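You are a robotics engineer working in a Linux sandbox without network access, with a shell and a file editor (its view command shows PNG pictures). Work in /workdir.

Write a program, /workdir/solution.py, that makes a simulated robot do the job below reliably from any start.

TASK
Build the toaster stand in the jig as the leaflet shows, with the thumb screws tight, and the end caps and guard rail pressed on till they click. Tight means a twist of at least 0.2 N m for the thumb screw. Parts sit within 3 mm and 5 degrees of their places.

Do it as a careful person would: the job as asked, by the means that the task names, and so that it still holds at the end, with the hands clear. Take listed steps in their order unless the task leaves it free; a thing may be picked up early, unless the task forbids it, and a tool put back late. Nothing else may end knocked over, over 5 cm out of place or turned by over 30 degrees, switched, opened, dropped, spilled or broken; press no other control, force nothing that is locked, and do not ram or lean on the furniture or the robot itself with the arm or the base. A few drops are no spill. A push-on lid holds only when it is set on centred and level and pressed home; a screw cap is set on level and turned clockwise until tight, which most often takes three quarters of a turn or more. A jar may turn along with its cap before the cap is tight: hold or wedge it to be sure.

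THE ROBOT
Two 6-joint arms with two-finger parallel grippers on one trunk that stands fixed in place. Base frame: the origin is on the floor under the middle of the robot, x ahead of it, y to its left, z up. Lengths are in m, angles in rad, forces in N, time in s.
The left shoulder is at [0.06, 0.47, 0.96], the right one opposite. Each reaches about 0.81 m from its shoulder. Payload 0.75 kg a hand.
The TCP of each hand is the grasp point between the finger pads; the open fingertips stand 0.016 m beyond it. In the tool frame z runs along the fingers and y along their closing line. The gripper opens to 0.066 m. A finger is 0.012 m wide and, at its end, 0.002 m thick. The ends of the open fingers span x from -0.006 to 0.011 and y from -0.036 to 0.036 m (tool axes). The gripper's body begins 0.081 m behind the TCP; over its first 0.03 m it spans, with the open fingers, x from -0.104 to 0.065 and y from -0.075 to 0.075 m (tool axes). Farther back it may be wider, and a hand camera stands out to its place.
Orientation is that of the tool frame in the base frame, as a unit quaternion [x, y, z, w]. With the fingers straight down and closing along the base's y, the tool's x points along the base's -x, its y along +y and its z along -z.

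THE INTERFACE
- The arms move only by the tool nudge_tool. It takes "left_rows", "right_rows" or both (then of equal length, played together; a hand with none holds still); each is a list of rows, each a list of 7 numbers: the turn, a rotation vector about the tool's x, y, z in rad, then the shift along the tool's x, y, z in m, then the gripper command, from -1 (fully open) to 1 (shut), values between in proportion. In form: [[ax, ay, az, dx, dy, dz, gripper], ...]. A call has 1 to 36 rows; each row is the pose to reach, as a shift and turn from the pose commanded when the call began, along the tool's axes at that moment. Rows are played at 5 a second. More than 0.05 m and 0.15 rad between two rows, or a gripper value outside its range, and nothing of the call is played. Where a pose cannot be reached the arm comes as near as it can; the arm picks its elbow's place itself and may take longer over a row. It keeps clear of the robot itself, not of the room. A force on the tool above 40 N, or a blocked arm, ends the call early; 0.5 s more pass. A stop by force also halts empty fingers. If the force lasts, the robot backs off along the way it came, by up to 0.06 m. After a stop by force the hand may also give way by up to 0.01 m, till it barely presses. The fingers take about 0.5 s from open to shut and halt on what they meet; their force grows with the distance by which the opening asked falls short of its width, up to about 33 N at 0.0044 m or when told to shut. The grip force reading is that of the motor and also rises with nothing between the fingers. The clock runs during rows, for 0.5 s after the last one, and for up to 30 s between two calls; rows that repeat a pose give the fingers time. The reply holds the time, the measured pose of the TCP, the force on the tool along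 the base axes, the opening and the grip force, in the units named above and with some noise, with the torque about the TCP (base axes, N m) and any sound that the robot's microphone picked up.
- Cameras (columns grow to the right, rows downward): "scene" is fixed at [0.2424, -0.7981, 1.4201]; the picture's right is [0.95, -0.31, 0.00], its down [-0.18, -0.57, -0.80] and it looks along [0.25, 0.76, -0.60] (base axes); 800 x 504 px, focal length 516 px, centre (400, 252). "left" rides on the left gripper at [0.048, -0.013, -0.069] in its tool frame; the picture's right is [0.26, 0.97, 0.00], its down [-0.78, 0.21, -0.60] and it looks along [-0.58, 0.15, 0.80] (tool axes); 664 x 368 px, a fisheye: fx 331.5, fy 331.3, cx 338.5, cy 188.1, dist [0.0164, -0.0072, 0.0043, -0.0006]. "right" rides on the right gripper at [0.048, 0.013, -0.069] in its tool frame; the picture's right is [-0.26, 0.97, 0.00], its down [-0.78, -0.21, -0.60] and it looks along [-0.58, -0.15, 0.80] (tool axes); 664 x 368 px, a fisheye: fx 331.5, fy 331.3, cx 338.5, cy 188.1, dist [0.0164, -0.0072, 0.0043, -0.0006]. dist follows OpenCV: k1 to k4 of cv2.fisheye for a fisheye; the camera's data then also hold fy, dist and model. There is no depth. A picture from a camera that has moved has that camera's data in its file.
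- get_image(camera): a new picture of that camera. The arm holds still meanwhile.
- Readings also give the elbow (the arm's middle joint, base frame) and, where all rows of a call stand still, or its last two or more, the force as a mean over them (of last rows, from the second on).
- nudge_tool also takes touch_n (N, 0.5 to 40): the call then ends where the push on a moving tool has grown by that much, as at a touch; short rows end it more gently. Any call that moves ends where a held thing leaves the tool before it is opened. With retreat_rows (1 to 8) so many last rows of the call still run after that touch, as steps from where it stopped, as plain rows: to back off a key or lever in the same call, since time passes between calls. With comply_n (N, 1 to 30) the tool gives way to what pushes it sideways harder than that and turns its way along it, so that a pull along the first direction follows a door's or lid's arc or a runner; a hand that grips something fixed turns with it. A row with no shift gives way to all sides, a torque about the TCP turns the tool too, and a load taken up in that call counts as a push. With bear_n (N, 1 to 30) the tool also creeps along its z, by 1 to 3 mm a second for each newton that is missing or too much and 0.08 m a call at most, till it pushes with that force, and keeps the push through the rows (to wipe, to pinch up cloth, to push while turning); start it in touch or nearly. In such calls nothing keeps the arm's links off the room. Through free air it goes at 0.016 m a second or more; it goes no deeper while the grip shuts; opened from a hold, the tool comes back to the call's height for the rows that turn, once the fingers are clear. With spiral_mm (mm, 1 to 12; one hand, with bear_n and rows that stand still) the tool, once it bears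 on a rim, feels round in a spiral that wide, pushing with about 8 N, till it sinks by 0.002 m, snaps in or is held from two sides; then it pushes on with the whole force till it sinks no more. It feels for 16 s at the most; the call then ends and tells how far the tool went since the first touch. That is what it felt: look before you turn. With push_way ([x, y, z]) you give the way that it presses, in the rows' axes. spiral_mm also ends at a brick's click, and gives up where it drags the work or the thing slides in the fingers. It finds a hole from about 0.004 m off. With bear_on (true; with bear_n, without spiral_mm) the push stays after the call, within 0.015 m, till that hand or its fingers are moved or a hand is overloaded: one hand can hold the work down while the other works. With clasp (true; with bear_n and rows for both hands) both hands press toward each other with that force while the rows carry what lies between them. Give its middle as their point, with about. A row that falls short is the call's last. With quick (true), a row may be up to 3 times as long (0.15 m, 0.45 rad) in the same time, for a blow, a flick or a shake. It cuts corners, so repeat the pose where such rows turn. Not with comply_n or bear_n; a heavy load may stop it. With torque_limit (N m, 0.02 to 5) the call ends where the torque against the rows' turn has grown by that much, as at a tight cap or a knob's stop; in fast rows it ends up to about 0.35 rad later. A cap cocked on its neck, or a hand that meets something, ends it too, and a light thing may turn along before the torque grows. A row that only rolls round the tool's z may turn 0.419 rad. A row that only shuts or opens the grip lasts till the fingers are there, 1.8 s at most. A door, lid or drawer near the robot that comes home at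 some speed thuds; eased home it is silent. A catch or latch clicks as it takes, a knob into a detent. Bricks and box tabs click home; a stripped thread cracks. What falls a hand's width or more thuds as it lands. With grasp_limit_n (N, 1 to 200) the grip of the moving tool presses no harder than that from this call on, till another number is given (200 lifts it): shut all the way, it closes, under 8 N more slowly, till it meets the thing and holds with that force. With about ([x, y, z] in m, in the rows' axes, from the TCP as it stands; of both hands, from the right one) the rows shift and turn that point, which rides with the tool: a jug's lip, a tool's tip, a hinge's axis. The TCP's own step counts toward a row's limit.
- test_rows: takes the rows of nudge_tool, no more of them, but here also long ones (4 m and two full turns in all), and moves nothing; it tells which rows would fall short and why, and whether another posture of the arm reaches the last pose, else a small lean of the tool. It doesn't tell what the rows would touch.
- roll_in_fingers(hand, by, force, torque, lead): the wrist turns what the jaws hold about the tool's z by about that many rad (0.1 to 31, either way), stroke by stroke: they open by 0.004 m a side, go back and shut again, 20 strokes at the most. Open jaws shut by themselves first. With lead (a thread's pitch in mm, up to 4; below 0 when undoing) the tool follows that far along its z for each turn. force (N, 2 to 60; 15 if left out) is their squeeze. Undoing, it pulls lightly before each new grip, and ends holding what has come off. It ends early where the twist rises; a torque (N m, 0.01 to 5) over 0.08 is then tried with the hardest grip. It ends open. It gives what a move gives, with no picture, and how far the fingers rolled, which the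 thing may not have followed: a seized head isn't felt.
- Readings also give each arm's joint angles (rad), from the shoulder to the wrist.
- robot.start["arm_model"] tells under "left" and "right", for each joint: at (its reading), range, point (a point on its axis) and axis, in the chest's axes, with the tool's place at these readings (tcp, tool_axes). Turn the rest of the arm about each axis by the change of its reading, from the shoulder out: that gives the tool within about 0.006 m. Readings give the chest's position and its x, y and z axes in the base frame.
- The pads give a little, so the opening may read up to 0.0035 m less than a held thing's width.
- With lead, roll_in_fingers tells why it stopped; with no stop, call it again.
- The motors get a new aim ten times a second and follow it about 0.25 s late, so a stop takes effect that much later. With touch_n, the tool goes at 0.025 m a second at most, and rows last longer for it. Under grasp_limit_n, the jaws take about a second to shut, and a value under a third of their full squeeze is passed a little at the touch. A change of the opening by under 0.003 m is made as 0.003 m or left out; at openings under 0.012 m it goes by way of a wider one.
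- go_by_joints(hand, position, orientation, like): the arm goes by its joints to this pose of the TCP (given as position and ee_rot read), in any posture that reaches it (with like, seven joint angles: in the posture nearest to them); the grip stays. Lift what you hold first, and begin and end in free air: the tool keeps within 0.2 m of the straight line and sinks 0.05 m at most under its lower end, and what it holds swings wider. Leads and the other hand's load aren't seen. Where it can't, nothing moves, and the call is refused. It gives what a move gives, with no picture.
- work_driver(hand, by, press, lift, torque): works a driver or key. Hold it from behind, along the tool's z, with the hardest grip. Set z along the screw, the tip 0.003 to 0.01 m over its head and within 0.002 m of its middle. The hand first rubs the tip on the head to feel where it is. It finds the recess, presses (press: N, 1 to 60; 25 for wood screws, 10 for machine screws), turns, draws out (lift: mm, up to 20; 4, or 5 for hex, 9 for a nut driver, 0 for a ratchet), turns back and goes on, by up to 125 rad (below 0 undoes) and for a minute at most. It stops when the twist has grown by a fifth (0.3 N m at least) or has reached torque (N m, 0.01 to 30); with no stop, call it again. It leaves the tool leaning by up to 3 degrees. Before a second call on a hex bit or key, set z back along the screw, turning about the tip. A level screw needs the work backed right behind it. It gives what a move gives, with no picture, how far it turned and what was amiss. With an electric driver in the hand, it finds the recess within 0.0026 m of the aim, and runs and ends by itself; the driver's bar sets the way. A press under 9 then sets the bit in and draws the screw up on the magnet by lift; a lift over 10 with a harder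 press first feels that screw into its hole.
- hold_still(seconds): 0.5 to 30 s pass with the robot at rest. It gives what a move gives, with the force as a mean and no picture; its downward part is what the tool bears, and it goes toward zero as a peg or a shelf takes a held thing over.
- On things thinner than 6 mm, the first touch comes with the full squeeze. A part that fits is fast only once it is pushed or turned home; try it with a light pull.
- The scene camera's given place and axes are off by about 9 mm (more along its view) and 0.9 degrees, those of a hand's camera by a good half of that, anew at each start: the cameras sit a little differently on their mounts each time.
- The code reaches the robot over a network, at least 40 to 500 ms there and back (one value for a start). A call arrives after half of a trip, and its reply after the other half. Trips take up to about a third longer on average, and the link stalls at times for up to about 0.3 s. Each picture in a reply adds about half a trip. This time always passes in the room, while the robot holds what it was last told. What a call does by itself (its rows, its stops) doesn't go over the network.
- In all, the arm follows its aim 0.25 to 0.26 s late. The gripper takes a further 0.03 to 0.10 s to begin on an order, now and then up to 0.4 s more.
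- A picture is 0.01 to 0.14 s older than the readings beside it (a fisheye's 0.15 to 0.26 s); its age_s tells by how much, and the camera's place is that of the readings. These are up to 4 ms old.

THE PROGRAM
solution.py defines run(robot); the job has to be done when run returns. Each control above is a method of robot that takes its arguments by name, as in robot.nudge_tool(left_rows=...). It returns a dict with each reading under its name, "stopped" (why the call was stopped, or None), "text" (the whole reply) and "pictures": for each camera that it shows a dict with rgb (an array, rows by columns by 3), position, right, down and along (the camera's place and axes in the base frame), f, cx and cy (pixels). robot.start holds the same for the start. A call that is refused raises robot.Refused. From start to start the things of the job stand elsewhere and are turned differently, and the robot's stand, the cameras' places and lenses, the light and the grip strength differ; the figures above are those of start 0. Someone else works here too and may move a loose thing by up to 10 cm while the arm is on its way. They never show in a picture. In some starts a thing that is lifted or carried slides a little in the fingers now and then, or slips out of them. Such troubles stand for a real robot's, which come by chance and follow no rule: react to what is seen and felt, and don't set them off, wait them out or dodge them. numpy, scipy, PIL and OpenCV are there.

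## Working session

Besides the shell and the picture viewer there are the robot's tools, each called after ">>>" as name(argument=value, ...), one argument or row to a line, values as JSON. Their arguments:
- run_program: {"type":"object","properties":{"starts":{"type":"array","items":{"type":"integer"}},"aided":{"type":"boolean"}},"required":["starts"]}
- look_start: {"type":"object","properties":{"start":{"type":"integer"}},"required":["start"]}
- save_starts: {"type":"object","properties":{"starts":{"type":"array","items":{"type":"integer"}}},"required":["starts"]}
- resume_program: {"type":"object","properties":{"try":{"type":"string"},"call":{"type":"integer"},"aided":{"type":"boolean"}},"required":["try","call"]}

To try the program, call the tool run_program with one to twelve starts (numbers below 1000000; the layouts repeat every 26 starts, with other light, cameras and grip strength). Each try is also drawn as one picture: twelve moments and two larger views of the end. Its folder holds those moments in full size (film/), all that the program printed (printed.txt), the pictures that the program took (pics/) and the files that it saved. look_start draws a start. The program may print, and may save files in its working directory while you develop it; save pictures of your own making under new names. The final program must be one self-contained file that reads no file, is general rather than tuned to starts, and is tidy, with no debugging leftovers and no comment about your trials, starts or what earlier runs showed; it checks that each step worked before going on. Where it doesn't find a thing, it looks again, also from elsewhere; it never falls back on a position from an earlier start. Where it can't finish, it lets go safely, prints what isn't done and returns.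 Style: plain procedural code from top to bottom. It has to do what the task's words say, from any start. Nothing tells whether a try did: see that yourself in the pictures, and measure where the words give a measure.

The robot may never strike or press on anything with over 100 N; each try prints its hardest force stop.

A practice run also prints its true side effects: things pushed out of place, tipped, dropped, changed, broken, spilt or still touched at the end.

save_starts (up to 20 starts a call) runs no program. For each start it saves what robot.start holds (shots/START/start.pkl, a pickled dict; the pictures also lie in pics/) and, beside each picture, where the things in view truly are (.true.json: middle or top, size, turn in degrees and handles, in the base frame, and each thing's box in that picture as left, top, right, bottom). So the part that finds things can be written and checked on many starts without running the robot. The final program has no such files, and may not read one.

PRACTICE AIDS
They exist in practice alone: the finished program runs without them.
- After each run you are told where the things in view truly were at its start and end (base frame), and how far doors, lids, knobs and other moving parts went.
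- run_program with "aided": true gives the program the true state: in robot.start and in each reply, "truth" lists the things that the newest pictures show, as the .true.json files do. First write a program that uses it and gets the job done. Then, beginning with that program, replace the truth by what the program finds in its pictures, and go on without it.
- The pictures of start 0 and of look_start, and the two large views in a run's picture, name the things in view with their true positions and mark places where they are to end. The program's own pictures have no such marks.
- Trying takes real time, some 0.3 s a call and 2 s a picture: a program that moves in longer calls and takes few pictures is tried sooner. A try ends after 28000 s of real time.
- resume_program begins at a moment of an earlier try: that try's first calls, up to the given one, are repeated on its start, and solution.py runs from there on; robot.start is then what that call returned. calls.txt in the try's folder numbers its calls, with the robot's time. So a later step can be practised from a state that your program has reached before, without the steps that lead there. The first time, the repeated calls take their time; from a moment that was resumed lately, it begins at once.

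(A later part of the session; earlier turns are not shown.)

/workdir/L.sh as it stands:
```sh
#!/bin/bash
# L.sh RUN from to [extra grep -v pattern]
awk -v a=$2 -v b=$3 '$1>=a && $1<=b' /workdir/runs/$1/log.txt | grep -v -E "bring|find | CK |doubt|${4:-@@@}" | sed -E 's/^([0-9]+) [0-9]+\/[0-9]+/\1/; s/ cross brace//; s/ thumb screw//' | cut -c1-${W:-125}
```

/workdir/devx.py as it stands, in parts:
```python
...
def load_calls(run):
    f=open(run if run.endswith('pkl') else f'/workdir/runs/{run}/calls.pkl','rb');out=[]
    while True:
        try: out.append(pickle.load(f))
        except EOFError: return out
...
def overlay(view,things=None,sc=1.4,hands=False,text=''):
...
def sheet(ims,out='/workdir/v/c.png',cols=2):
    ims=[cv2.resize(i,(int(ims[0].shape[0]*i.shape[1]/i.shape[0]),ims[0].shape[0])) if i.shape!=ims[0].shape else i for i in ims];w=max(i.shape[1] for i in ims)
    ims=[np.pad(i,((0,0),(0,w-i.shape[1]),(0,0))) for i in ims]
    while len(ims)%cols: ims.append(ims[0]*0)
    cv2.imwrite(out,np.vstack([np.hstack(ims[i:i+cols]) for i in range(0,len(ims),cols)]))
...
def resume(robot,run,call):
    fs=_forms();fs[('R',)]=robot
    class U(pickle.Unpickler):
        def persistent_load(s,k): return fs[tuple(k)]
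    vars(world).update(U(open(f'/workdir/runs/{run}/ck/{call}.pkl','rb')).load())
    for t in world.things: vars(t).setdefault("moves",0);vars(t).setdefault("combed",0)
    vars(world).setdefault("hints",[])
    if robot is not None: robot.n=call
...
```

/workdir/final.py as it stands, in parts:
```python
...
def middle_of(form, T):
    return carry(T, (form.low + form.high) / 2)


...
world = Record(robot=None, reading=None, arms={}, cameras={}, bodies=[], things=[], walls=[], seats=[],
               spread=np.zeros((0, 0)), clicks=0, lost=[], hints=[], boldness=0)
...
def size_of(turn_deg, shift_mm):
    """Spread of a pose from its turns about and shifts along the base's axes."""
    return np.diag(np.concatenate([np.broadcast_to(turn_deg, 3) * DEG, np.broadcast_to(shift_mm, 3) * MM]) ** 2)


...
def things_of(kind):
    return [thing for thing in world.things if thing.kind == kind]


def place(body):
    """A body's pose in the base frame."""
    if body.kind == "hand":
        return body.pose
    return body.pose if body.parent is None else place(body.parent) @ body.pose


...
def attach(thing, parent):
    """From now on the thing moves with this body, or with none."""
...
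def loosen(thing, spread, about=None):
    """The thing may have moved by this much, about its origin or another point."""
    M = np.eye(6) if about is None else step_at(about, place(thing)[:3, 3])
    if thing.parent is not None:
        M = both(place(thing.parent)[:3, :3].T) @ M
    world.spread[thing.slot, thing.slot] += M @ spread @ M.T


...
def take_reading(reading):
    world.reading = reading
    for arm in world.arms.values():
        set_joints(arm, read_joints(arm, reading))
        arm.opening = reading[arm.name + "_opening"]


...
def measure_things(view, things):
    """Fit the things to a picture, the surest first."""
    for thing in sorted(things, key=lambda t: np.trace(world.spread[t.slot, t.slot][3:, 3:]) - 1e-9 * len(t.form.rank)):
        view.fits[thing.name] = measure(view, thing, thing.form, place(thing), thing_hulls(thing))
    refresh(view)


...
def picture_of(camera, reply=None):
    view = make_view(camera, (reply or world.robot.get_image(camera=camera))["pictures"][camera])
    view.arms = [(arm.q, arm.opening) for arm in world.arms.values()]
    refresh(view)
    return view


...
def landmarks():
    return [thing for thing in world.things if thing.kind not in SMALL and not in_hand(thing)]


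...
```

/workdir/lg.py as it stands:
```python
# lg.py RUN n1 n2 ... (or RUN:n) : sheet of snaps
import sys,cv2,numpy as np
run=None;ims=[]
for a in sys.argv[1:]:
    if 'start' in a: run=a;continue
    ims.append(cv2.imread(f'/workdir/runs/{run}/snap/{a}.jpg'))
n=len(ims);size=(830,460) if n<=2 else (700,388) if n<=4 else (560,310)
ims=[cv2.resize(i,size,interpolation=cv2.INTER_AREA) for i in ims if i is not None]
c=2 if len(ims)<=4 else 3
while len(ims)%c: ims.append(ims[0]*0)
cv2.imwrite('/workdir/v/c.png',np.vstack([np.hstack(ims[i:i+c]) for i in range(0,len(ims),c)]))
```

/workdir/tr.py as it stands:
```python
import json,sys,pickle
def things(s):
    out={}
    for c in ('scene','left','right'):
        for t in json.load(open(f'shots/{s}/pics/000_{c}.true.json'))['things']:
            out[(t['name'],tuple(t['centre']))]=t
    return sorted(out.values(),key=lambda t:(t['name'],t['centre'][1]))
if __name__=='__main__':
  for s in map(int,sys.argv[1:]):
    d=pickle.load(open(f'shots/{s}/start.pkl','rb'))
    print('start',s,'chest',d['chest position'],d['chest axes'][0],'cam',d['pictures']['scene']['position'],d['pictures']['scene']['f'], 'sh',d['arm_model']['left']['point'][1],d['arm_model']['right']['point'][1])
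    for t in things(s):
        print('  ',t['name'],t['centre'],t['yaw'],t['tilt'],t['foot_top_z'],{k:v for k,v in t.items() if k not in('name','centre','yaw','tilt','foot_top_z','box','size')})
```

View /workdir/v/c.png

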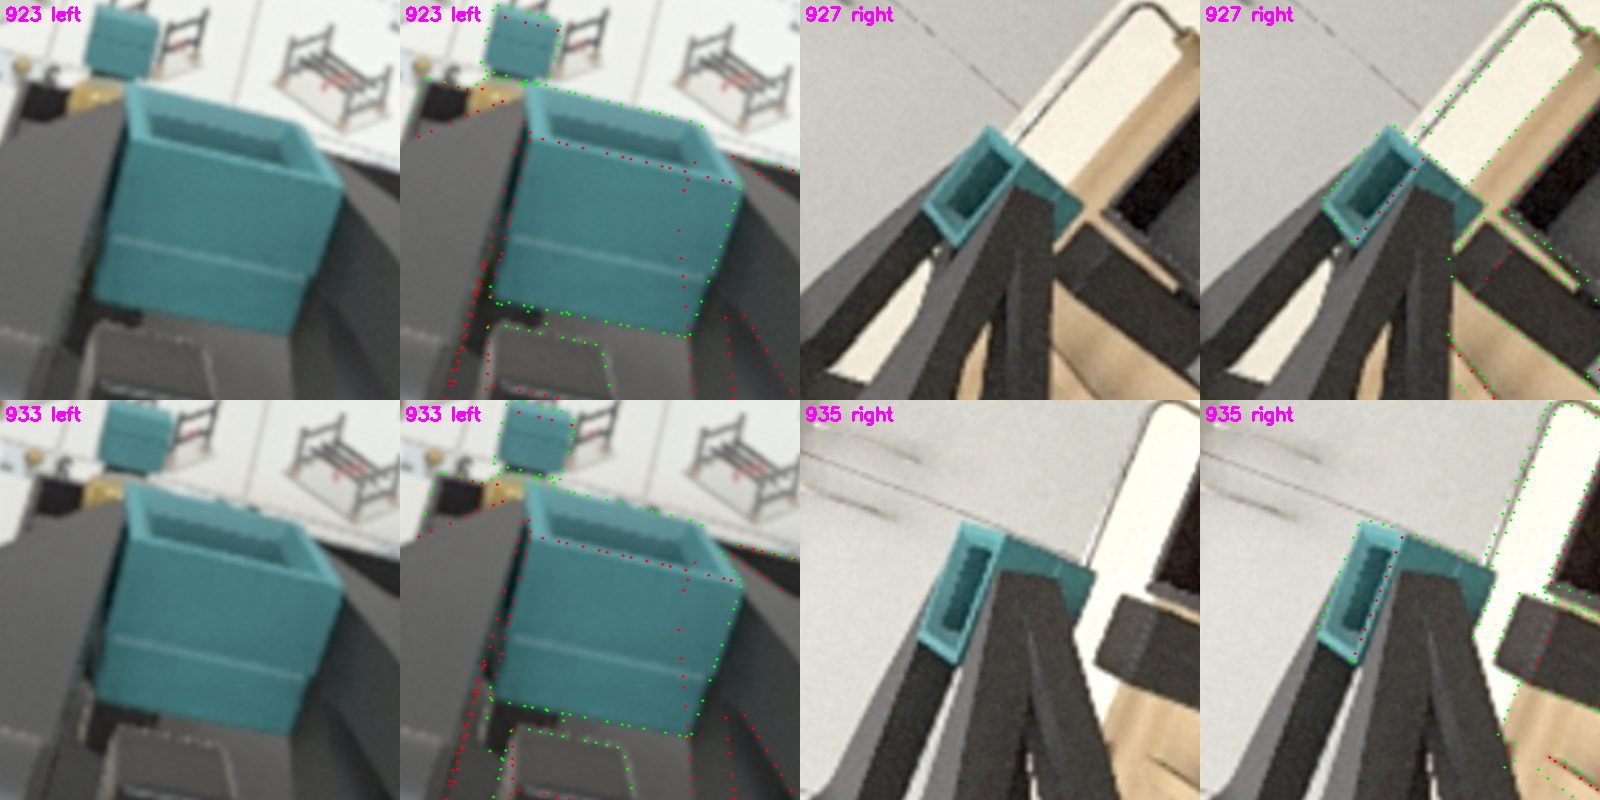

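```bash
cd /workdir; cat src/b_forms.py | cut -c1-170; grep -n "cap" src/i_find.py | cut -c1-190
```

```text
# ---------------------------------------------------------------- the things (sizes in mm, z up)

TABLE = 0.74
SIDES = (-1, 1)
SMALL = ("cap", "screw", "hook")
POST_X, FRAME_Y = 102.5, 140
SOCKETS = np.array([(x * POST_X, y * FRAME_Y, 30) for x in SIDES for y in SIDES]) * MM
BRACE_X = (60, 0, -60)
SCREW_X = 45
BUSH_X, BUSH_Y = 79, 100
POCKET_X, POCKET_PITCH = -98.3, 50


def wire(path, radius, tone="steel"):
    return [rod(a, b, radius, tone) for a, b in zip(path, path[1:])]


def jig_pieces():
    pieces = [box(0, 0, 125, 170, 0, 12, "steel")]
    for x in SIDES:
        for y in SIDES:
            pieces += [box(x * POST_X, y * FRAME_Y, 14, 14, 12, 48, "orange"),
                       mark(oblong(x * POST_X, y * FRAME_Y, 10.2, 10.2, 48))]
    return pieces


def frame_pieces():
    """The posts stand on z = 0 and the tabs point along y."""
    pieces = [box(x * POST_X, 0, 7.5, 7.5, 0, 205, "dark") for x in SIDES]
    pieces += [box(0, 0, 96, 7.47, low, low + 15, "dark") for low in (46, 155)]
    for x in BRACE_X:
        pieces += [box(x, 16.7, 8, 9.3, 46, 49, "dark"), rod((x, 20, 49), (x, 20, 62), 3, "steel"),
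                   rod((x, 20, 62), (x, 20, 67), 3, "steel", 1)]
    pieces += [rod((0, 0, 170), (0, 0, 177), 4, "steel"), rod((0, 0, 177), (0, 0, 182), 4, "steel", 1.3)]
    return pieces + [mark(circle((x * SCREW_X, 0, 170), 3.3)) for x in SIDES]


def brace_pieces():
    return [box(0, 0, 129, 7.5, -7.5, 7.5, "dark")] + [mark(circle((x * 120, 0, 7.5), 3.5)) for x in SIDES]


def shelf_pieces():
    """The pockets are on the side of -x."""
    pieces = [box(0, 0, 91.9, 167.9, 0.1, 4, "dark")]
    for side in SIDES:
        pieces += [box(side * 91, 0, 1, 168, 0, 18, "dark"), box(0, side * 167, 91.97, 1, 0, 18, "dark"),
                   rod((BUSH_X, side * BUSH_Y, 4), (BUSH_X, side * BUSH_Y, 17.7), 6.8, "plain"),
                   mark(circle((BUSH_X, side * BUSH_Y, 17.8), 7))]
        pieces += [mark(circle((x * SCREW_X, side * FRAME_Y, 4), 3.8 if x else 4.4)) for x in (-1, 0, 1)]
    for k in range(-2, 3):
        pieces += [box(POCKET_X, k * POCKET_PITCH, 6.3, 8.5, 4, 18, "steel"),
                   mark(oblong(POCKET_X, k * POCKET_PITCH, 4.4, 6.6, 18))]
    return pieces


def screw_pieces():
    """The collar's underside is at z = 0."""
    return [rod((0, 0, 15), (0, 0, 27), 12.6, "brass"), rod((0, 0, 0), (0, 0, 15), 7, "steel"),
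            rod((0, 0, -12), (0, 0, 0), 3, "steel")]


def rail_pieces():
    bend = [(88 + 12 * np.cos(a), 0, 49 + 12 * np.sin(a)) for a in np.linspace(0, np.pi / 2, 4)]
    half = [(BUSH_Y, 0, 4)] + bend
    tips = [rod((x * BUSH_Y, 0, 4), (x * BUSH_Y, 0, 0.5), 2.7, "steel", 2) for x in SIDES]
    return tips + wire(half + [(-x, y, z) for x, y, z in half[::-1]], 2.7)


def hook_pieces():
    """The tab hangs from the origin; the wire is on the side of -x."""
    bend = [(-21 + 10 * np.cos(a), 0, -32 - 10 * np.sin(a)) for a in np.linspace(0, np.pi, 7)]
    return [box(-5, 0, 9.6, 6.9, 0, 13, "white"), box(0, 0, 2.7, 5.1, -16.5, 0, "white"),
            *wire([(-11, 0, 0), *bend, (-31, 0, -24)], 1.5)]


def frame_tray_pieces():
    pieces = [box(0, 30.5, 150, 134.5, 0, 8.3, "wood")]
    for x in SIDES:
        pieces += [box(x * POST_X, y, 14, 14, 8.3, 28, "wood") for y in (-9, -74)]
        pieces.append(box(x * 80, 98, 4, 55, 8.3, 16.5, "wood"))
    return pieces


def shelf_tray_pieces():
    bushes = [rod((x * BUSH_Y, 143, 8.3), (x * BUSH_Y, 143, 29), 8, "wood") for x in SIDES]
    return [box(0, 28, 175, 135, 0, 8.3, "wood")] + bushes + [box(x * 90, 6.5, 5, 85, 8.3, 20.3, "wood") for x in SIDES]


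def small_tray_pieces():
    pieces = [box(32, 0, 55, 175, 0, 8.3, "wood"), box(81.5, 0, 4, 125, 8.3, 58.5, "wood")]
    pieces += [box(71.2, k * POCKET_PITCH, 6.3, 8.5, 44.5, 58.5, "wood") for k in range(-2, 3)]
    return pieces + [rod((0, 153 - 46.3 * k, 8.3), (0, 153 - 46.3 * k, 22.7), 10, "wood") for k in range(4)]


def finger_pieces(side):
    """One finger in the tool's axes, with its tip at y = 0."""
    sections = [(16, -0.3, 9.4, 0, 2.1), (-37, -18.6, 19.8, 5.3, 24), (-41, -20, 26, 5.7, 26),
                (-50, -23, 29.5, 6, 28), (-81, -25, 24, 6, 34)]
    rings = [oblong((a + b) / 2, side * (c + d) / 2, (b - a) / 2, (d - c) / 2, z) for z, a, b, c, d in sections]
    return [loft(a, b, "plain") for a, b in zip(rings, rings[1:])]


def finger_lines(side):
    """The edges of a finger that its own camera sees."""
    lines = [((9.7, 3, 13.4), (18.2, 20.6, -28)), ((8, 0.1, 16), (1.2, 0, 16)), ((-0.9, 0.2, 14.2), (-19.3, 5.1, -39)),
             ((4.1, 2.2, -5.6), (10.6, 5.4, -38.2)), ((1.8, 2.2, -5.9), (-8.9, 5.1, -36.3))]
    return [mark(np.multiply(line, (1, side, 1)), unit(X - Z), closed=False) for line in lines]


def hand_pieces():
    return [box(0, 0, 30, 75, -108, -81, "plain"), box(0, 0, 28, 32, -215, -108, "plain"),
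            box(-80, 0, 24, 22, -132, -86, "plain"), box(-45, 0, 20, 22, -135, -105, "plain")]


FORMS = {
    "jig": shape(jig_pieces(), 1.5),
    "frame": shape(frame_pieces(), 1.5),
    "brace": shape(brace_pieces(), 1.5),
    "shelf": shape(shelf_pieces(), 1.5),
    "screw": shape(screw_pieces(), 0.8),
    "cap": shape([box(0, 0, 10.9, 10.9, 0, 18, "teal"), mark(oblong(0, 0, 8, 8, 0), -Z)], 0.8),
    "rail": shape(rail_pieces(), 1.5),
    "hook": shape(hook_pieces(), 0.8),
    "frame tray": shape(frame_tray_pieces(), 2),
    "shelf tray": shape(shelf_tray_pieces(), 2),
    "small tray": shape(small_tray_pieces(), 2),
    "stand": shape([box(0, 0, 180, 600, 0, 840, "plain")] + [box(60, y * 470, 75, 75, 840, 1000, "plain") for y in SIDES]),
    "hand": shape(hand_pieces()),
    "link": shape([box(0, 0, 32, 32, -10, 300, "plain")]),
}
BRACE_HOLES = shape([mark(circle((x * 120, 0, z * 7.5), 3.5), z * Z) for x in SIDES for z in SIDES], 0.5)
FINGER_HULLS = {side: shape(finger_pieces(side)) for side in SIDES}
FINGER_LINES = {side: shape(finger_lines(side), 0.5) for side in SIDES}
5:CUES = {"frame": ("dark",), "shelf": ("dark",), "brace": ("dark",), "rail": ("steel",), "cap": ("teal",),
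8:COUNTS = {"frame": 2, "shelf": 1, "brace": 3, "rail": 1, "frame tray": 1, "shelf tray": 1, "small tray": 1, "cap": 4,
12:RAISED = {"frame": 0.012, "shelf": 0.025, "brace": 0.03, "rail": 0.012, "cap": 0.04, "screw": 0.04, "hook": 0.04}
13:TRAY_PLACES = {"cap": ("small tray", 0, [(0, -32 - 42 * k, 8.5) for k in range(4)]),
108:    tilt = {"hook": 0.7, "screw": 0.7, "cap": 0.2, "brace": 0.25}.get(kind, 0.0)
154:    usual = kind == "cap" and T[2, 2] > 0.95 or any(apart_from(T, seat) < 3 * MM for seat in usual_places(kind))
185:    if kind == "cap":
```

```bash
cd /workdir; sed -n '150,319p' src/i_find.py
```

```text
        M = step_at(middle_of(form, T), T[:3, 3])
        spread = size_of((angle * level, angle * level, angle), (slack, slack, 0.1 if "tray" in kind else slack))
        step, _, fit, count = lay_on(views, form, T, M @ spread @ M.T, blockers)
        T = moved(T, step)
    usual = kind == "cap" and T[2, 2] > 0.95 or any(apart_from(T, seat) < 3 * MM for seat in usual_places(kind))
    return Record(pose=T, fit=fit, count=count, merit=(fit - 0.5 + 0.12 * usual) * count)


def overlap(kind, T):
    """The share of a thing's outline that would lie inside other things."""
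    balls = placed_balls(T, FORMS[kind].balls)
    gaps = [gap_to(balls, thing.form, place(thing)) - (4 if thing.kind == kind else -2) * MM for thing in world.things]
    return float((np.min([*gaps, balls[:, 2] - TABLE + 3 * MM], 0) < 0).mean())


def tray_places(kind):
    """The places that a tray has for parts of a kind, in the tray's axes."""
    _, yaw, places = TRAY_PLACES[kind]
    return [pose(np.multiply(at, MM), turn(yaw * DEG * Z)) for at in places]


def usual_places(kind):
    """Where parts of a kind would be if they were in their tray, and where a tray would be under its large parts."""
    if kind in TRAY_PLACES:
        return [place(tray) @ at for tray in things_of(TRAY_PLACES[kind][0]) for at in tray_places(kind)]
    under = [place(part) @ inverse(at) for part in things_of(kind.split()[0]) for at in tray_places(part.kind)]
    return [pose((*T[:2, 3], TABLE), turn(yaw_of(T) * Z)) for T in under]


def variants(kind, T):
    """Poses in which a thing looks much as in this one."""
    if kind in ("frame", "shelf"):
        return [T @ pose(R=turn(np.pi * Z))]
    if "tray" in kind:
        return [turned(T, np.pi * Z, middle_of(FORMS[kind], T))]
    if kind == "cap":
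        quarters = [X, -X, Y, -Y, 2 * X]
        return [turned(T, T[:3, :3] @ axis * np.pi / 2, middle_of(FORMS[kind], T)) for axis in quarters]
    return []


def rough_scores(kind, views, T, blockers, shifts):
    """How well a pose lies on the pictures' edges after each of some shifts."""
    pieces, scores = joined(gather([(FORMS[kind], T)]), blockers), np.zeros(len(shifts))
    for view in views:
        line = outline(view, FORMS[kind], T, pieces, view.hulls, 5)
        scores += map_score(view, line, line.pixels + np.tensordot(shifts, line.slope, (1, 2)), 2) - 0.15 * len(line.index)
    return scores


def best_pose(kind, views, poses, count, likely=()):
    """Of several poses of a thing at one place, the one that fits the pictures best; the likely ones are all tried."""
    views, blockers = best_views(kind, views, poses[0], 4), thing_hulls()
    if kind == "brace":
        T = try_pose(kind, views, poses[0]).pose
        poses, count = [*poses, *(T @ pose(x * X) for x in np.arange(-0.12, 0.121, 0.008))], 2
    shifts = 2.5 * MM * np.array(list(itertools.product((0, -1, 1), repeat=3)))
    poses = sorted(poses, key=lambda T: 200 * overlap(kind, T) - rough_scores(kind, views, T, blockers, shifts).max())
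    tried = [try_pose(kind, views, T) for T in poses[:count]] + [try_pose(kind, views, T, (1.2,)) for T in likely]
    best = max(tried, key=lambda each: each.merit * (overlap(kind, each.pose) < 0.15))
    return max([best] + [try_pose(kind, views, T, (2, 1)) for T in variants(kind, best.pose)], key=lambda each: each.merit)


def blank(field, form, T):
    """Take a thing out of a field."""
    hot = np.flatnonzero(np.maximum.reduce(list(field.values.values())) > 0.15)
    z, x, y = np.unravel_index(hot, next(iter(field.values.values())).shape)
    balls = np.column_stack([field.low + field.pitch * np.column_stack([x, y, z]), 0 * x])
    for part in np.array_split(np.arange(len(hot)), len(hot) // 20000 + 1):
        inside = hot[part][gap_to(balls[part], form, T) < max(2 * field.pitch, 4 * MM)]
        for values in field.values.values():
            values.ravel()[inside] = 0.1


def judged(kind, found, field):
    """A find is good if it lies on the edges, has its colour, rests on something and is not inside anything."""
    tone, corners = CUES[kind][0], placed_balls(found.pose, np.pad(FORMS[kind].corners, ((0, 0), (0, 1))))
    found.hue = field.values[tone].ravel()[cells_of(field, carry(found.pose, probes_of(kind, tone)[0]))].mean()
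    afloat = kind in SMALL and room_gap(corners, obstacles(walls=False)) > 4 * MM
    enough = (found.fit - 0.5) * found.count > 42 if kind == "hook" else found.count > (100 if kind in SMALL else 200)
    coloured = found.hue > 0.25 * (kind in SMALL) or kind == "hook" and found.fit > 0.74
    found.good = enough and coloured and found.fit > 0.62 + 0.1 * afloat and overlap(kind, found.pose) < 0.15
    if found.good:
        blank(field, FORMS[kind], found.pose)
    return found


def next_find(kind, views, field):
    """The thing that the field suggests most, laid on the pictures' edges; None if it suggests nothing."""
    suggested = [(T, score) for T, score in proposals(kind, field)[:80] if score > 0.08 and overlap(kind, T) < 0.3]
    if not suggested:
        return None
    head = FORMS[kind].middles[0] if kind in SMALL else FORMS[kind].points.mean(0)
    poses, likely = ([T for T in some if norm(carry(T, head) - carry(suggested[0][0], head)) < 0.016]
                     for some in ([T for T, _ in suggested], usual_places(kind) + [lost.pose for lost in world.lost if lost.kind == kind]))
    found = best_pose(kind, views, poses[:40 if kind in SMALL else 6], {"hook": 4, "screw": 3}.get(kind, 1), likely)
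    if not judged(kind, found, field).good:
        blank(field, FORMS[kind], suggested[0][0])
    return found


def upturned_hook(views, field):
    """A hook that stands on its head in the shade shows little but its wire; the likeliest one."""
    wires = field.values["steel"][int(0.036 / field.pitch):int(0.062 / field.pitch)]
    heat = blurred(wires.max(0), 2)
    i, k = np.unravel_index(heat.argmax(), heat.shape)
    wires[:, max(i - 8, 0):i + 9, max(k - 8, 0):k + 9] = 0
    spot, steps = field.low + (i * field.pitch, k * field.pitch, 0.011), np.arange(-12, 13) * 2.5 * MM
    shifts, options = np.array(list(itertools.product(steps, steps, (0, 0.0083, 0.012)))), []
    views = best_views("hook", views, pose(spot + 0.03 * Z), 6)
    for yaw in range(0, 360, 15):
        T = pose(spot, turn(yaw * DEG * Z) @ turn(np.pi * X))
        scores = rough_scores("hook", views, T, gather([]), shifts)
        options += [(scores[n], shifted(T, shifts[n])) for n in np.argsort(-scores)[:3]]
    poses = [T for _, T in sorted(options, key=lambda option: -option[0])]
    return judged("hook", best_pose("hook", views, poses[:30], 3), field)


def missing(kinds):
    return [kind for kind in kinds if len(things_of(kind)) < COUNTS[kind]]


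def take_in(kind, views, found):
    """Add a good find to what is known; a doubtful one is noted as a place to look at again."""
    if DEBUG: DEBUG(kind, found, found.good)  #D
    if found.good:
        level = 3 if kind in SMALL else 1 if kind == "brace" else 0.3
        thing = add_thing(kind, found.pose, size_of((level, level, 3 if kind in SMALL else 1), 2))
        for view in best_views(kind, views, found.pose, 4):
            measure(view, thing, thing.form, place(thing), thing_hulls(thing))
        take_reading(world.reading)
    elif kind in SMALL and found.fit > 0.45 and found.hue > 0.45:
        world.hints.append(Record(kind=kind, pose=found.pose, merit=found.merit))


def find_missing(kind, views, field):
    """Find the missing things of a kind: in their usual places first, then wherever the field suggests them."""
    usual = [best_pose(kind, views, [T], 1) for T in usual_places(kind) if kind not in SMALL and missing([kind])]
    for found in sorted(usual, key=lambda found: -found.merit):
        if missing([kind]):
            take_in(kind, views, judged(kind, found, field))
    wires, doubtful = field.values["steel"].copy() if kind == "hook" else None, 0
    while missing([kind]) and doubtful < 5 and (found := next_find(kind, views, field)):
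        take_in(kind, views, found)
        doubtful += not found.good
    if kind == "hook":
        field.values["steel"] = wires
        for hook in things_of("hook"):
            blank(field, hook.form, place(hook))
        for _ in range(10):
            if missing([kind]):
                take_in(kind, views, upturned_hook(views, field))


def note_bearers():
    """Parts that stand in a tray go along with it."""
    for thing, tray in itertools.product(world.things, world.things):
        if thing.parent is None and thing.kind in TRAY_PLACES and "tray" in tray.kind:
            corners = carry(inverse(tray.pose) @ thing.pose, thing.form.corners)
            if corners[:, 2].min() > 5 * MM and (abs(corners.mean(0) - middle_of(tray.form, np.eye(4))) < np.ptp(tray.form.corners, axis=0) / 2)[:2].all():
                attach(thing, tray)


def search_in(kinds, views, low, high, pitch):
    if missing(kinds):
        field = field_of(views, sorted({tone for kind in missing(kinds) for tone in CUES[kind]}), low, high, pitch)
        for kind in missing(kinds):
            find_missing(kind, views, field)
        note_bearers()
DEBUG = None  #D
```

```bash
cd /workdir; python tr.py 129 | grep -i cap; grep "find cap" runs/038_start129/log.txt | cut -c1-120; ./L.sh 038_start129 892 921; python lg.py 038_start129 894 896 909 913
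```

```text
42 145/18 find cap * [314.2 -154.5 759.3] tilt 8.38 fit 0.70 hue 0.72 n 211
42 149/19 find cap * [314.1 -112.7 760.5] tilt 2.87 fit 0.72 hue 0.76 n 192
42 154/20 find cap * [282.4 -197.6 756.9] tilt 154.4 fit 0.73 hue 0.81 n 235
42 160/21 find cap * [313.3 -71.2 759.4] tilt 0.89 fit 0.82 hue 0.71 n 160
770 2020/123 find cap * [338.4 -185.4 759.0] tilt 0.73 fit 0.83 hue 0.81 n 261
892 PLAN cap 18 stop 6.02 r t44 az126 m5 [ 0 11  7] -> r t30 az-74 m9 [ 0 11  7]  0
895 before cap 18 (0.82 124) 
897 before cap 18 (0.79 173) 
899 shut 20.8 of 21.8
900 lifted 20.8
901 held far 0.71 175.0 [0.8 0.1 -0.1 -0.4 0.1 -0.8]
901 held 0.71 174.0 [-0.0 0.0 -0.0 0.1 -0.0 -0.1] op 20.8
901 view right (0.73 172) 
901 PLAN cap 18 stop 5.03 r t45 az127 m5 [ 0 12  6] -> r t30 az-25 m5 [ 0 12  6]  0
904 held 0.80 174.0 [-0.4 0.5 -0.2 -0.2 -0.3 0.7] op 20.8
904 view right (0.78 169) 
909 put down (0.83 99) 
909 PLAN cap 18 direct 3.20 l t13 az-25 m5 [ 0 10  5] -> l t100 az1 m9 [ 0 10  5] front left end cap 0
913 before cap 18 (0.84 71) 
917 before cap 18 (0.85 72) 
919 shut 20.8 of 21.8
920 lifted 20.8
921 held 0.78 94.0 [-0.0 0.0 0.0 0.1 0.0 -0.1] op 20.8
921 view left (0.81 82) 
921 PLAN cap 18 direct 1.92 l t11 az-30 m5 [ 0 10  5] -> l t102 az0 m9 [ 0 10  5] front left end cap 0Traceback (most recent call last):
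  File "/workdir/tr.py", line 10, in <module>
    d=pickle.load(open(f'shots/{s}/start.pkl','rb'))
                  ~~~~^^^^^^^^^^^^^^^^^^^^^^^^^^^^^
FileNotFoundError: [Errno 2] No such file or directory: 'shots/129/start.pkl'
[ WARN:0@0.005] global loadsave.cpp:275 findDecoder imread_('/workdir/runs/038_start129/snap/894.jpg'): can't open/read file: check file path/integrity
[ WARN:0@0.005] global loadsave.cpp:275 findDecoder imread_('/workdir/runs/038_start129/snap/896.jpg'): can't open/read file: check file path/integrity
```

View /workdir/v/c.png

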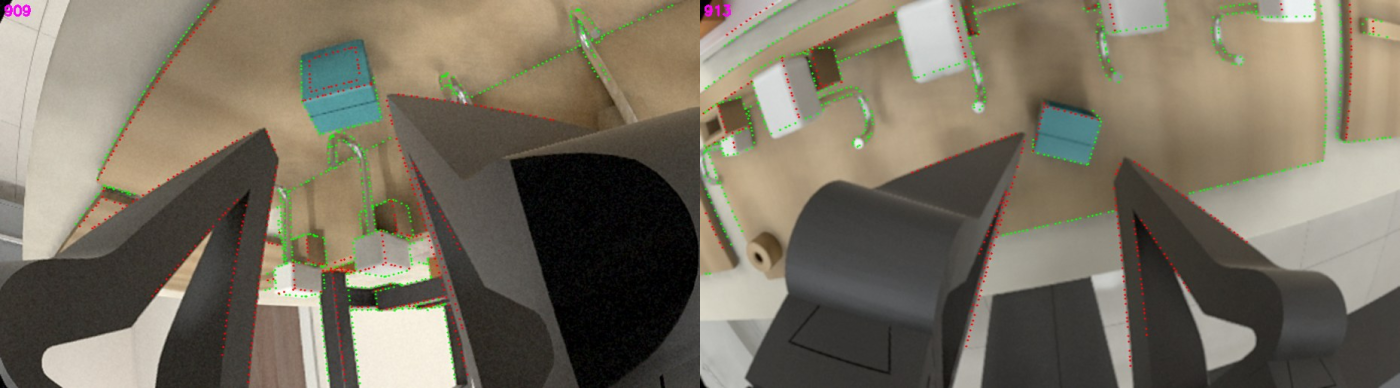

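```bash
cd /workdir; W=110 ./L.sh 038_start114 1290 1330 'view|held' | head -24; echo; W=130 ./L.sh 038_start116 1020 1160 'view|held|sink|before|shut|lifted|turned|twists' | head -40
```

```text
1293 where 0.59 396.0 stray 0.76 425.0 [0.9 1.5 -2.9 -1.4 0.5 -0.4]
1294 press 8 sunk 3.5 p [622.6 -269.6 985.9] F [6.4 0.9 16.6] T*10 [2.5 0.3 2.5] op 3.80 ff 31.0 lag [-3.9 18.
1295 press 14 sunk 6.8 p [622.0 -270.3 982.6] F [-1.6 2.7 17.7] T*10 [2.5 1.1 -0.3] op 1.80 ff 33.0 lag [-3.7 
1296 press 20 sunk 6.9 p [621.5 -270.3 982.5] F [17.7 4.2 18.2] T*10 [3.5 1.6 0.2] op 1.80 ff 32.8 lag [-6.0 2
1297 TROUBLE it has slipped out of the fingers
1300 !! nudge_tool stopped in row 12 (right hand): the force on the tool passed its limit at 40 N (the reading
1301 !! nudge_tool stopped in row 5 (right hand): the force on the tool passed its limit at 40 N (the readings
1302 !! nudge_tool stopped in row 4 (right hand): the force on the tool passed its limit at 40 N (the readings
1303 !! nudge_tool stopped in row 4 (right hand): the force on the tool passed its limit at 40 N (the readings
1304 !! nudge_tool stopped in row 7 (right hand): the force on the tool passed its limit at 40 N (the readings
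1305 !! nudge_tool stopped in row 9 (right hand): the force on the tool passed its limit at 40 N (the readings
1306 !! nudge_tool stopped in row 4 (right hand): the force on the tool passed its limit at 40 N (the readings
1307 !! nudge_tool stopped in row 9 (right hand): the force on the tool passed its limit at 40 N (the readings
1308 !! nudge_tool stopped in row 5 (right hand): the force on the tool passed its limit at 40 N (the readings
1309 !! nudge_tool stopped in row 7 (right hand): the force on the tool passed its limit at 40 N (the readings
1310 !! nudge_tool stopped in row 6 (right hand): the force on the tool passed its limit at 40 N (the readings
1311 !! nudge_tool stopped in row 8 (right hand): the force on the tool passed its limit at 40 N (the readings
1312 !! nudge_tool stopped in row 8 (right hand): the force on the tool passed its limit at 40 N (the readings
1313 !! nudge_tool stopped in row 4 (right hand): the force on the tool passed its limit at 40 N (the readings
1314 !! nudge_tool stopped in row 7 (right hand): the force on the tool passed its limit at 40 N (the readings
1315 !! nudge_tool stopped in row 4 (right hand): the force on the tool passed its limit at 40 N (the readings
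1316 !! nudge_tool stopped in row 4 (right hand): the force on the tool passed its limit at 40 N (the readings
1318 follow up jig 5 False 0.33 0.49 [544.4 -261.1 740.1]
1319 follow up jig 5 True 0.33 0.79 [528.6 -264.2 741.8]

1074 down? (0.85 68) -0.12 0.26 
1080 slide [-31.3 -28.7 -0.0] 0.00 0.05
1083 slide [-29.7 -28.7 -0.0] 6.93 -0.00
1086 slide [-22.5 -29.2 -0.0] 9.63 -1.13
1089 slide [-15.2 -29.4 -0.0] 13.0 -2.16
1092 slide [-7.5 -29.0 -0.0] 17.0 -3.25
1095 slide [-2.6 -27.6 -0.0] 22.1 -3.73
1098 slide [-1.6 -26.7 -0.0] 28.9 -3.77
1101 slide [2.0 -21.9 -0.0] 31.6 -3.52
1104 slide [2.0 -21.6 -0.0] 35.0 -3.53
1107 slide [2.3 -18.7 -0.0] 35.0 -3.12
1110 slide [2.2 -18.6 -0.0] 35.0 -3.10
1113 slide [2.3 -18.5 -0.0] 35.0 -3.10
1116 slide [2.2 -18.3 -0.0] 35.0 -3.07
1119 slide [2.2 -18.2 -0.0] 35.0 -3.05
1126 PLAN cap 18 direct 2.76 r t41 az109 m9 [ 0 -9 16] -> r t40 az-4 m9 [ 0 -9 16] back right end cap 0
1135 PLAN cap 18 direct 2.34 r t39 az110 m5 [  1 -10  17] -> r t39 az-3 m9 [  1 -10  17] back right end cap 0
1150 wiggled 4.26
1152 where 0.80 64.0 stray 0.84 76.0 [1.0 -0.9 0.4 1.3 1.2 4.3]
1153 !! nudge_tool None (heard: snap)
1153 press 8 sunk 7.3 p [715.4 -347.0 961.4] F [-2.9 0.0 11.7] T*10 [-1.4 0.5 -0.7] op 20.8 ff 33.3 lag [-1.4 10.1 16.3 4.8 4.5 6.
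1157 PLAN none
1157 PLAN none
1157 PLAN none
```

```bash
cd /workdir; grep -E "PLAN|TROUBLE|!!|follow" runs/038_start120/log.txt | sed -E 's/^([0-9]+) [0-9]+\/[0-9]+/\1/' | awk '$1>370' | cut -c1-125 | grep -v "direct [0-3]\." | head -64
```

```text
380 PLAN shelf 6 direct 5.98 r t13 az25 m5 [-83 -30   7] -> r t81 az5 m9 [-83 -30   7] shelf 0
400 follow up jig 5 False 0.43 0.46 [604.4 -234.9 740.0]
401 follow up jig 5 True 0.43 0.51 [601.9 -231.8 740.7]
402 follow up jig 5 False 0.48 0.52 [607.3 -234.6 740.1]
441 TROUBLE it is not in its seat
444 TROUBLE it is not where it was
491 TROUBLE it has turned in the fingers
491 PLAN screw 22 stop 4.08 r t37 az-30 m5 [-13   7  24] -> r t77 az78 m9 [-13   7  24] front right thumb screw 1
527 TROUBLE it does not go in
527 PLAN screw 22 hand over 7.67 r t82 az77 m5 [-8  4 18] -> l t25 az-92 m9 [ 0  0 28]  0
544 PLAN screw 22 stop 4.61 l t24 az-93 m5 [ 0  2 30] -> l t31 az-30 m5 [ 0  2 30] place in the tray 0
909 TROUBLE it is not in its seat
919 PLAN screw 29 hand over 7.71 r t53 az-18 m9 [17 18 21] -> l t34 az-78 m9 [-2 -1 31]  0
923 TROUBLE it is not where it was
936 TROUBLE it is not where it was
1032 PLAN screw 30 direct 6.01 r t29 az-63 m3 [-4  6 29] -> r t60 az90 m9 [-4  6 29] front left thumb screw 1
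1181 !! nudge_tool None (heard: snap)
1185 PLAN cap 17 direct 6.70 r t59 az-44 m9 [-6  6 22] -> r t60 az45 m9 [-6  6 22] back left end cap 0
1196 PLAN cap 17 direct 5.79 r t60 az-44 m5 [-5  6 20] -> r t60 az46 m9 [-5  6 20] back left end cap 0
1213 !! nudge_tool None (heard: snap)
1239 !! nudge_tool None (heard: snap)
1271 !! nudge_tool None (heard: snap)
1275 PLAN rail 15 hand over 2.53 l t48 az-111 m9 [-26   4  65] -> r t19 az24 m9 [33 -4 65]  0
1288 PLAN rail 15 hand over 2.30 l t47 az-111 m5 [-25   4  66] -> r t51 az135 m9 [29 -5 66]  0
1405 TROUBLE it has turned in the fingers
1436 !! nudge_tool None (heard: snap)
1440 PLAN hook 27 direct 5.72 r t45 az66 m5 [-5 11 17] -> r t40 az-90 m9 [-5 11 17] hook 1 0
1450 PLAN hook 27 stop 9.31 r t46 az67 m5 [-5 10 13] -> r t45 az-3 m9 [-5 10 13]  0
1486 PLAN hook 26 stop 7.24 l t25 az-55 m5 [-5 17 14] -> l t60 az-89 m9 [-5 17 14] place in the tray 0
1497 PLAN hook 26 stop 7.43 l t24 az-56 m5 [-5 16 14] -> l t58 az-89 m9 [-5 16 14] place in the tray 0
1554 PLAN hook 28 stop 7.17 l t32 az-50 m5 [-5 17 14] -> l t60 az-89 m9 [-5 17 14] place in the tray 0
1565 TROUBLE the fingers have missed it
1578 PLAN hook 33 stop 9.72 l t34 az-69 m5 [-5 17 14] -> l t60 az-89 m9 [-5 17 14] place in the tray 0
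1588 PLAN hook 33 stop 5.70 l t34 az-66 m5 [-5 19 16] -> l t61 az-89 m9 [-5 19 16] place in the tray 0
1646 PLAN hook 24 stop 10.07 r t46 az61 m9 [-5 11 -9] -> r t50 az97 m9 [-5 11 -9]  0
1655 PLAN hook 24 stop 10.50 r t47 az62 m5 [-5 11 -9] -> r t49 az92 m9 [-5 11 -9]  2
1663 PLAN hook 24 direct 4.13 r t76 az2 m9 [-26   0 -37] -> r t105 az0 m9 [-26   0 -37] hook 5 0
1676 PLAN hook 24 direct 4.66 r t75 az1 m5 [-25   0 -38] -> r t105 az-0 m9 [-25   0 -38] hook 5 0
1699 PLAN hook 25 set aside 19.10 r t46 az10 m9 [-5  8 -4] -> r t130 az-90 m9 [-5  8 -4] hook 4 1
1707 PLAN none
1711 TROUBLE it cannot be set in as it is held
1722 PLAN hook 34 stop 11.50 r t56 az4 m9 [-5  6 -5] -> r t40 az82 m9 [-5  6 -5]  1
1733 PLAN none
1739 TROUBLE it cannot be set in as it is held
1749 PLAN hook 35 hand over 14.47 r t21 az36 m9 [ 7 13 -2] -> l t88 az-99 m9 [ -5 -10  16]  0
1758 PLAN none
1764 TROUBLE it cannot be set in as it is held
1773 PLAN hook 36 set aside 19.00 r t6 az80 m5 [-5 13  4] -> r t90 az-90 m5 [-5 13  4] hook 4 1
1781 PLAN none
1785 TROUBLE it cannot be set in as it is held
1794 PLAN hook 37 set aside 18.47 r t5 az10 m5 [11  5 -2] -> r t90 az-140 m5 [11  5 -2] hook 4 1
1805 PLAN none
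1809 TROUBLE it cannot be set in as it is held
1820 PLAN hook 38 hand over 15.56 r t22 az-18 m9 [ 7 13 -2] -> l t91 az-104 m5 [-5 -9 19]  1
1831 PLAN none
1835 TROUBLE it cannot be set in as it is held
1846 PLAN hook 39 hand over 12.30 r t35 az53 m9 [-11  10 -34] -> l t42 az-102 m9 [-5 11 22]  1
1856 PLAN hook 39 hand over 9.53 r t36 az55 m5 [-11  11 -31] -> l t6 az-41 m9 [-5 15 17]  0
1870 PLAN hook 39 stop 6.23 l t6 az-31 m5 [-5 15 19] -> l t50 az-88 m9 [-5 15 19] place in the tray 0
```

```bash
cd /workdir; ./L.sh 038_start120 380 445 | head -48; ls runs/038_start120/snap | sort -n | awk -F. '$1>380 && $1<450' | tr '\n' ' '
```

```text
380 held far 0.83 699.0 [-0.6 -10.0 -0.7 18.1 -1.4 -2.0]
380 held 0.45 764.0 [-0.0 -0.0 -0.0 0.0 0.0 0.0] op 13.5
380 view right (0.89 139) 
380 view left (0.81 572) 
380 PLAN shelf 6 direct 5.98 r t13 az25 m5 [-83 -30   7] -> r t81 az5 m9 [-83 -30   7] shelf 0
385 held 0.79 708.0 [8.3 5.1 -0.5 2.9 -3.5 0.7] op 13.5
385 view right (0.89 186) 
385 view left (0.78 551) 
387 view left (0.84 450) 
392 sink 6.00 is 5.44 3.40 13.2
393 sink -2.00 is 1.40 1.71 13.2
394 sink -3.00 is 1.77 1.54 13.2
396 where 0.79 708.0 stray 0.79 709.0 [-0.2 -0.2 -0.2 -0.3 1.0 0.5]
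400 follow up jig 5 False 0.43 0.46 [604.4 -234.9 740.0]
401 follow up jig 5 True 0.43 0.51 [601.9 -231.8 740.7]
402 follow up jig 5 False 0.48 0.52 [607.3 -234.6 740.1]
402 where 0.38 866.0 stray 0.52 943.0 [0.3 -0.6 1.7 -7.6 -0.5 3.5]
405 where 0.55 1449.0 stray 0.59 1560.0 [0.1 0.8 -0.1 -2.5 0.4 1.0]
407 where 0.61 2220.0 stray 0.64 2327.0 [0.1 0.7 -0.1 -2.2 1.3 1.2]
407 seen shelf 0.61 2220.0 True
407 view left (0.40 557) 
407 view right (0.65 393) 
407 view right (0.80 582) 
407 view left (0.73 781) 
407 PLAN screw 21 direct 0.80 r t40 az121 m9 [-2  0 28] -> r t40 az61 m9 [-2  0 28] back right 0
409 before screw 21 (0.91 64) 
412 before screw 21 (0.90 83) 
414 shut 24.0 of 25.2
416 tray 0.85 238.0 0.85 
418 tray 0.84 327.0 0.84 
419 lifted 24.0
420 held 0.74 118.0 [-0.0 0.0 0.0 -0.2 -0.0 -0.1] op 24.0
420 view right (0.74 107) 
420 PLAN screw 21 direct 0.81 r t39 az121 m5 [-4  1 28] -> r t42 az-44 m9 [-4  1 28] back right 0
425 held 0.78 147.0 [0.3 2.5 0.1 -1.2 -0.7 2.8] op 24.0
425 view right (0.75 109) 
425 view left (0.81 31) 
427 sink 6.00 is 5.88 1.10 24.0
428 sink 3.00 is 6.20 0.63 24.0
430 where 0.79 124.0 stray 0.76 126.0 [0.2 -0.0 -6.9 0.7 -1.0 0.1]
436 where 0.46 119.0 stray 0.70 79.0 [10.0 -2.2 -22.0 -3.2 4.4 -12.6]
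439 where 0.42 165.0 stray 0.62 148.0 [-2.4 4.8 4.3 -9.8 1.7 -8.9]
441 where 0.46 193.0 stray 0.60 167.0 [3.4 -3.3 -0.4 -6.4 11.1 -9.1]
441 seen back right 0.60 167.0 False
441 view left (0.68 22) 
441 view right (0.56 81) 
441 view right (0.57 43) 
441 view left (0.77 22) 
385.jpg 387.jpg 407.jpg 409.jpg 412.jpg 416.jpg 418.jpg 420.jpg 425.jpg 441.jpg 443.jpg 
```

```bash
cd /workdir; cat > t82.py <<'E'
# t82.py RUN ck a b : overlays with the checkpoint's state only moved by readings, landmarks fitted (no follow up)
import sys
exec(open('/workdir/final.py').read());exec(open('/workdir/devx.py').read())
def trace(*a): pass
run,ck,a,b=sys.argv[1],*map(int,sys.argv[2:5])
resume(None,run,ck);C=load_calls(run);ims=[]
for i in range(ck+1,b+1):
    k,kw,r=C[i]
    if k!='get_image':
        take_reading(r)
        for arm in world.arms.values():
            if arm.held and arm.opening>arm.width+0.006: attach(arm.held,things_of('jig')[0]);loosen(arm.held,size_of(1.5,1.5),middle_of(arm.held.form,place(arm.held)));arm.held=None
        continue
    v=picture_of(kw['camera'],r);measure_things(v,landmarks()+[x.held for x in world.arms.values() if x.held])
    print(i,v.camera,{k.split()[0][:5]+k.split()[-1]:(round(f,2),c) for k,(f,c) in v.fits.items() if c>30})
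    if i>=a: ims.append(cv2.resize(overlay(v,text=f'{i} {v.camera}'),(830,460),interpolation=cv2.INTER_AREA))
sheet(ims[:4],cols=2)
E
ls runs/038_start120/ck | sort -n | awk -F. '$1>370 && $1<450' | tr '\n' ' '; python t82.py 038_start120 382 395 400
```

```text
380.pkl 382.pkl 407.pkl 420.pkl 422.pkl 441.pkl 444.pkl 383 right {'shelf6': (0.84, 136), 'brace13': (0.97, 93), 'brace12': (0.97, 91), 'brace14': (0.92, 85)}
385 left {'frame7': (0.87, 355), 'shelf6': (0.76, 535), 'frame8': (0.94, 58), 'jig5': (0.82, 173), 'small11': (0.84, 172), 'shelf10': (0.98, 37), 'frame9': (0.93, 80), 'brace13': (0.94, 58), 'brace12': (0.87, 53)}
387 left {'frame7': (0.86, 497), 'shelf6': (0.8, 437), 'frame8': (0.9, 130), 'jig5': (0.78, 102), 'small11': (0.81, 118), 'frame9': (0.8, 51), 'brace13': (0.79, 46), 'brace14': (0.89, 66)}
395 left {'frame7': (0.84, 324), 'shelf6': (0.74, 515), 'frame8': (0.81, 36), 'jig5': (0.85, 84), 'small11': (0.8, 112), 'brace13': (0.85, 32), 'brace14': (0.94, 54)}
396 right {'shelf6': (0.78, 129), 'jig5': (0.83, 35), 'brace13': (0.97, 90), 'brace12': (0.97, 101), 'brace14': (0.91, 99)}
400 left {'frame7': (0.38, 281), 'jig5': (0.59, 82), 'small11': (0.69, 112), 'brace14': (0.5, 49), 'shelf6': (0.51, 532)}
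```

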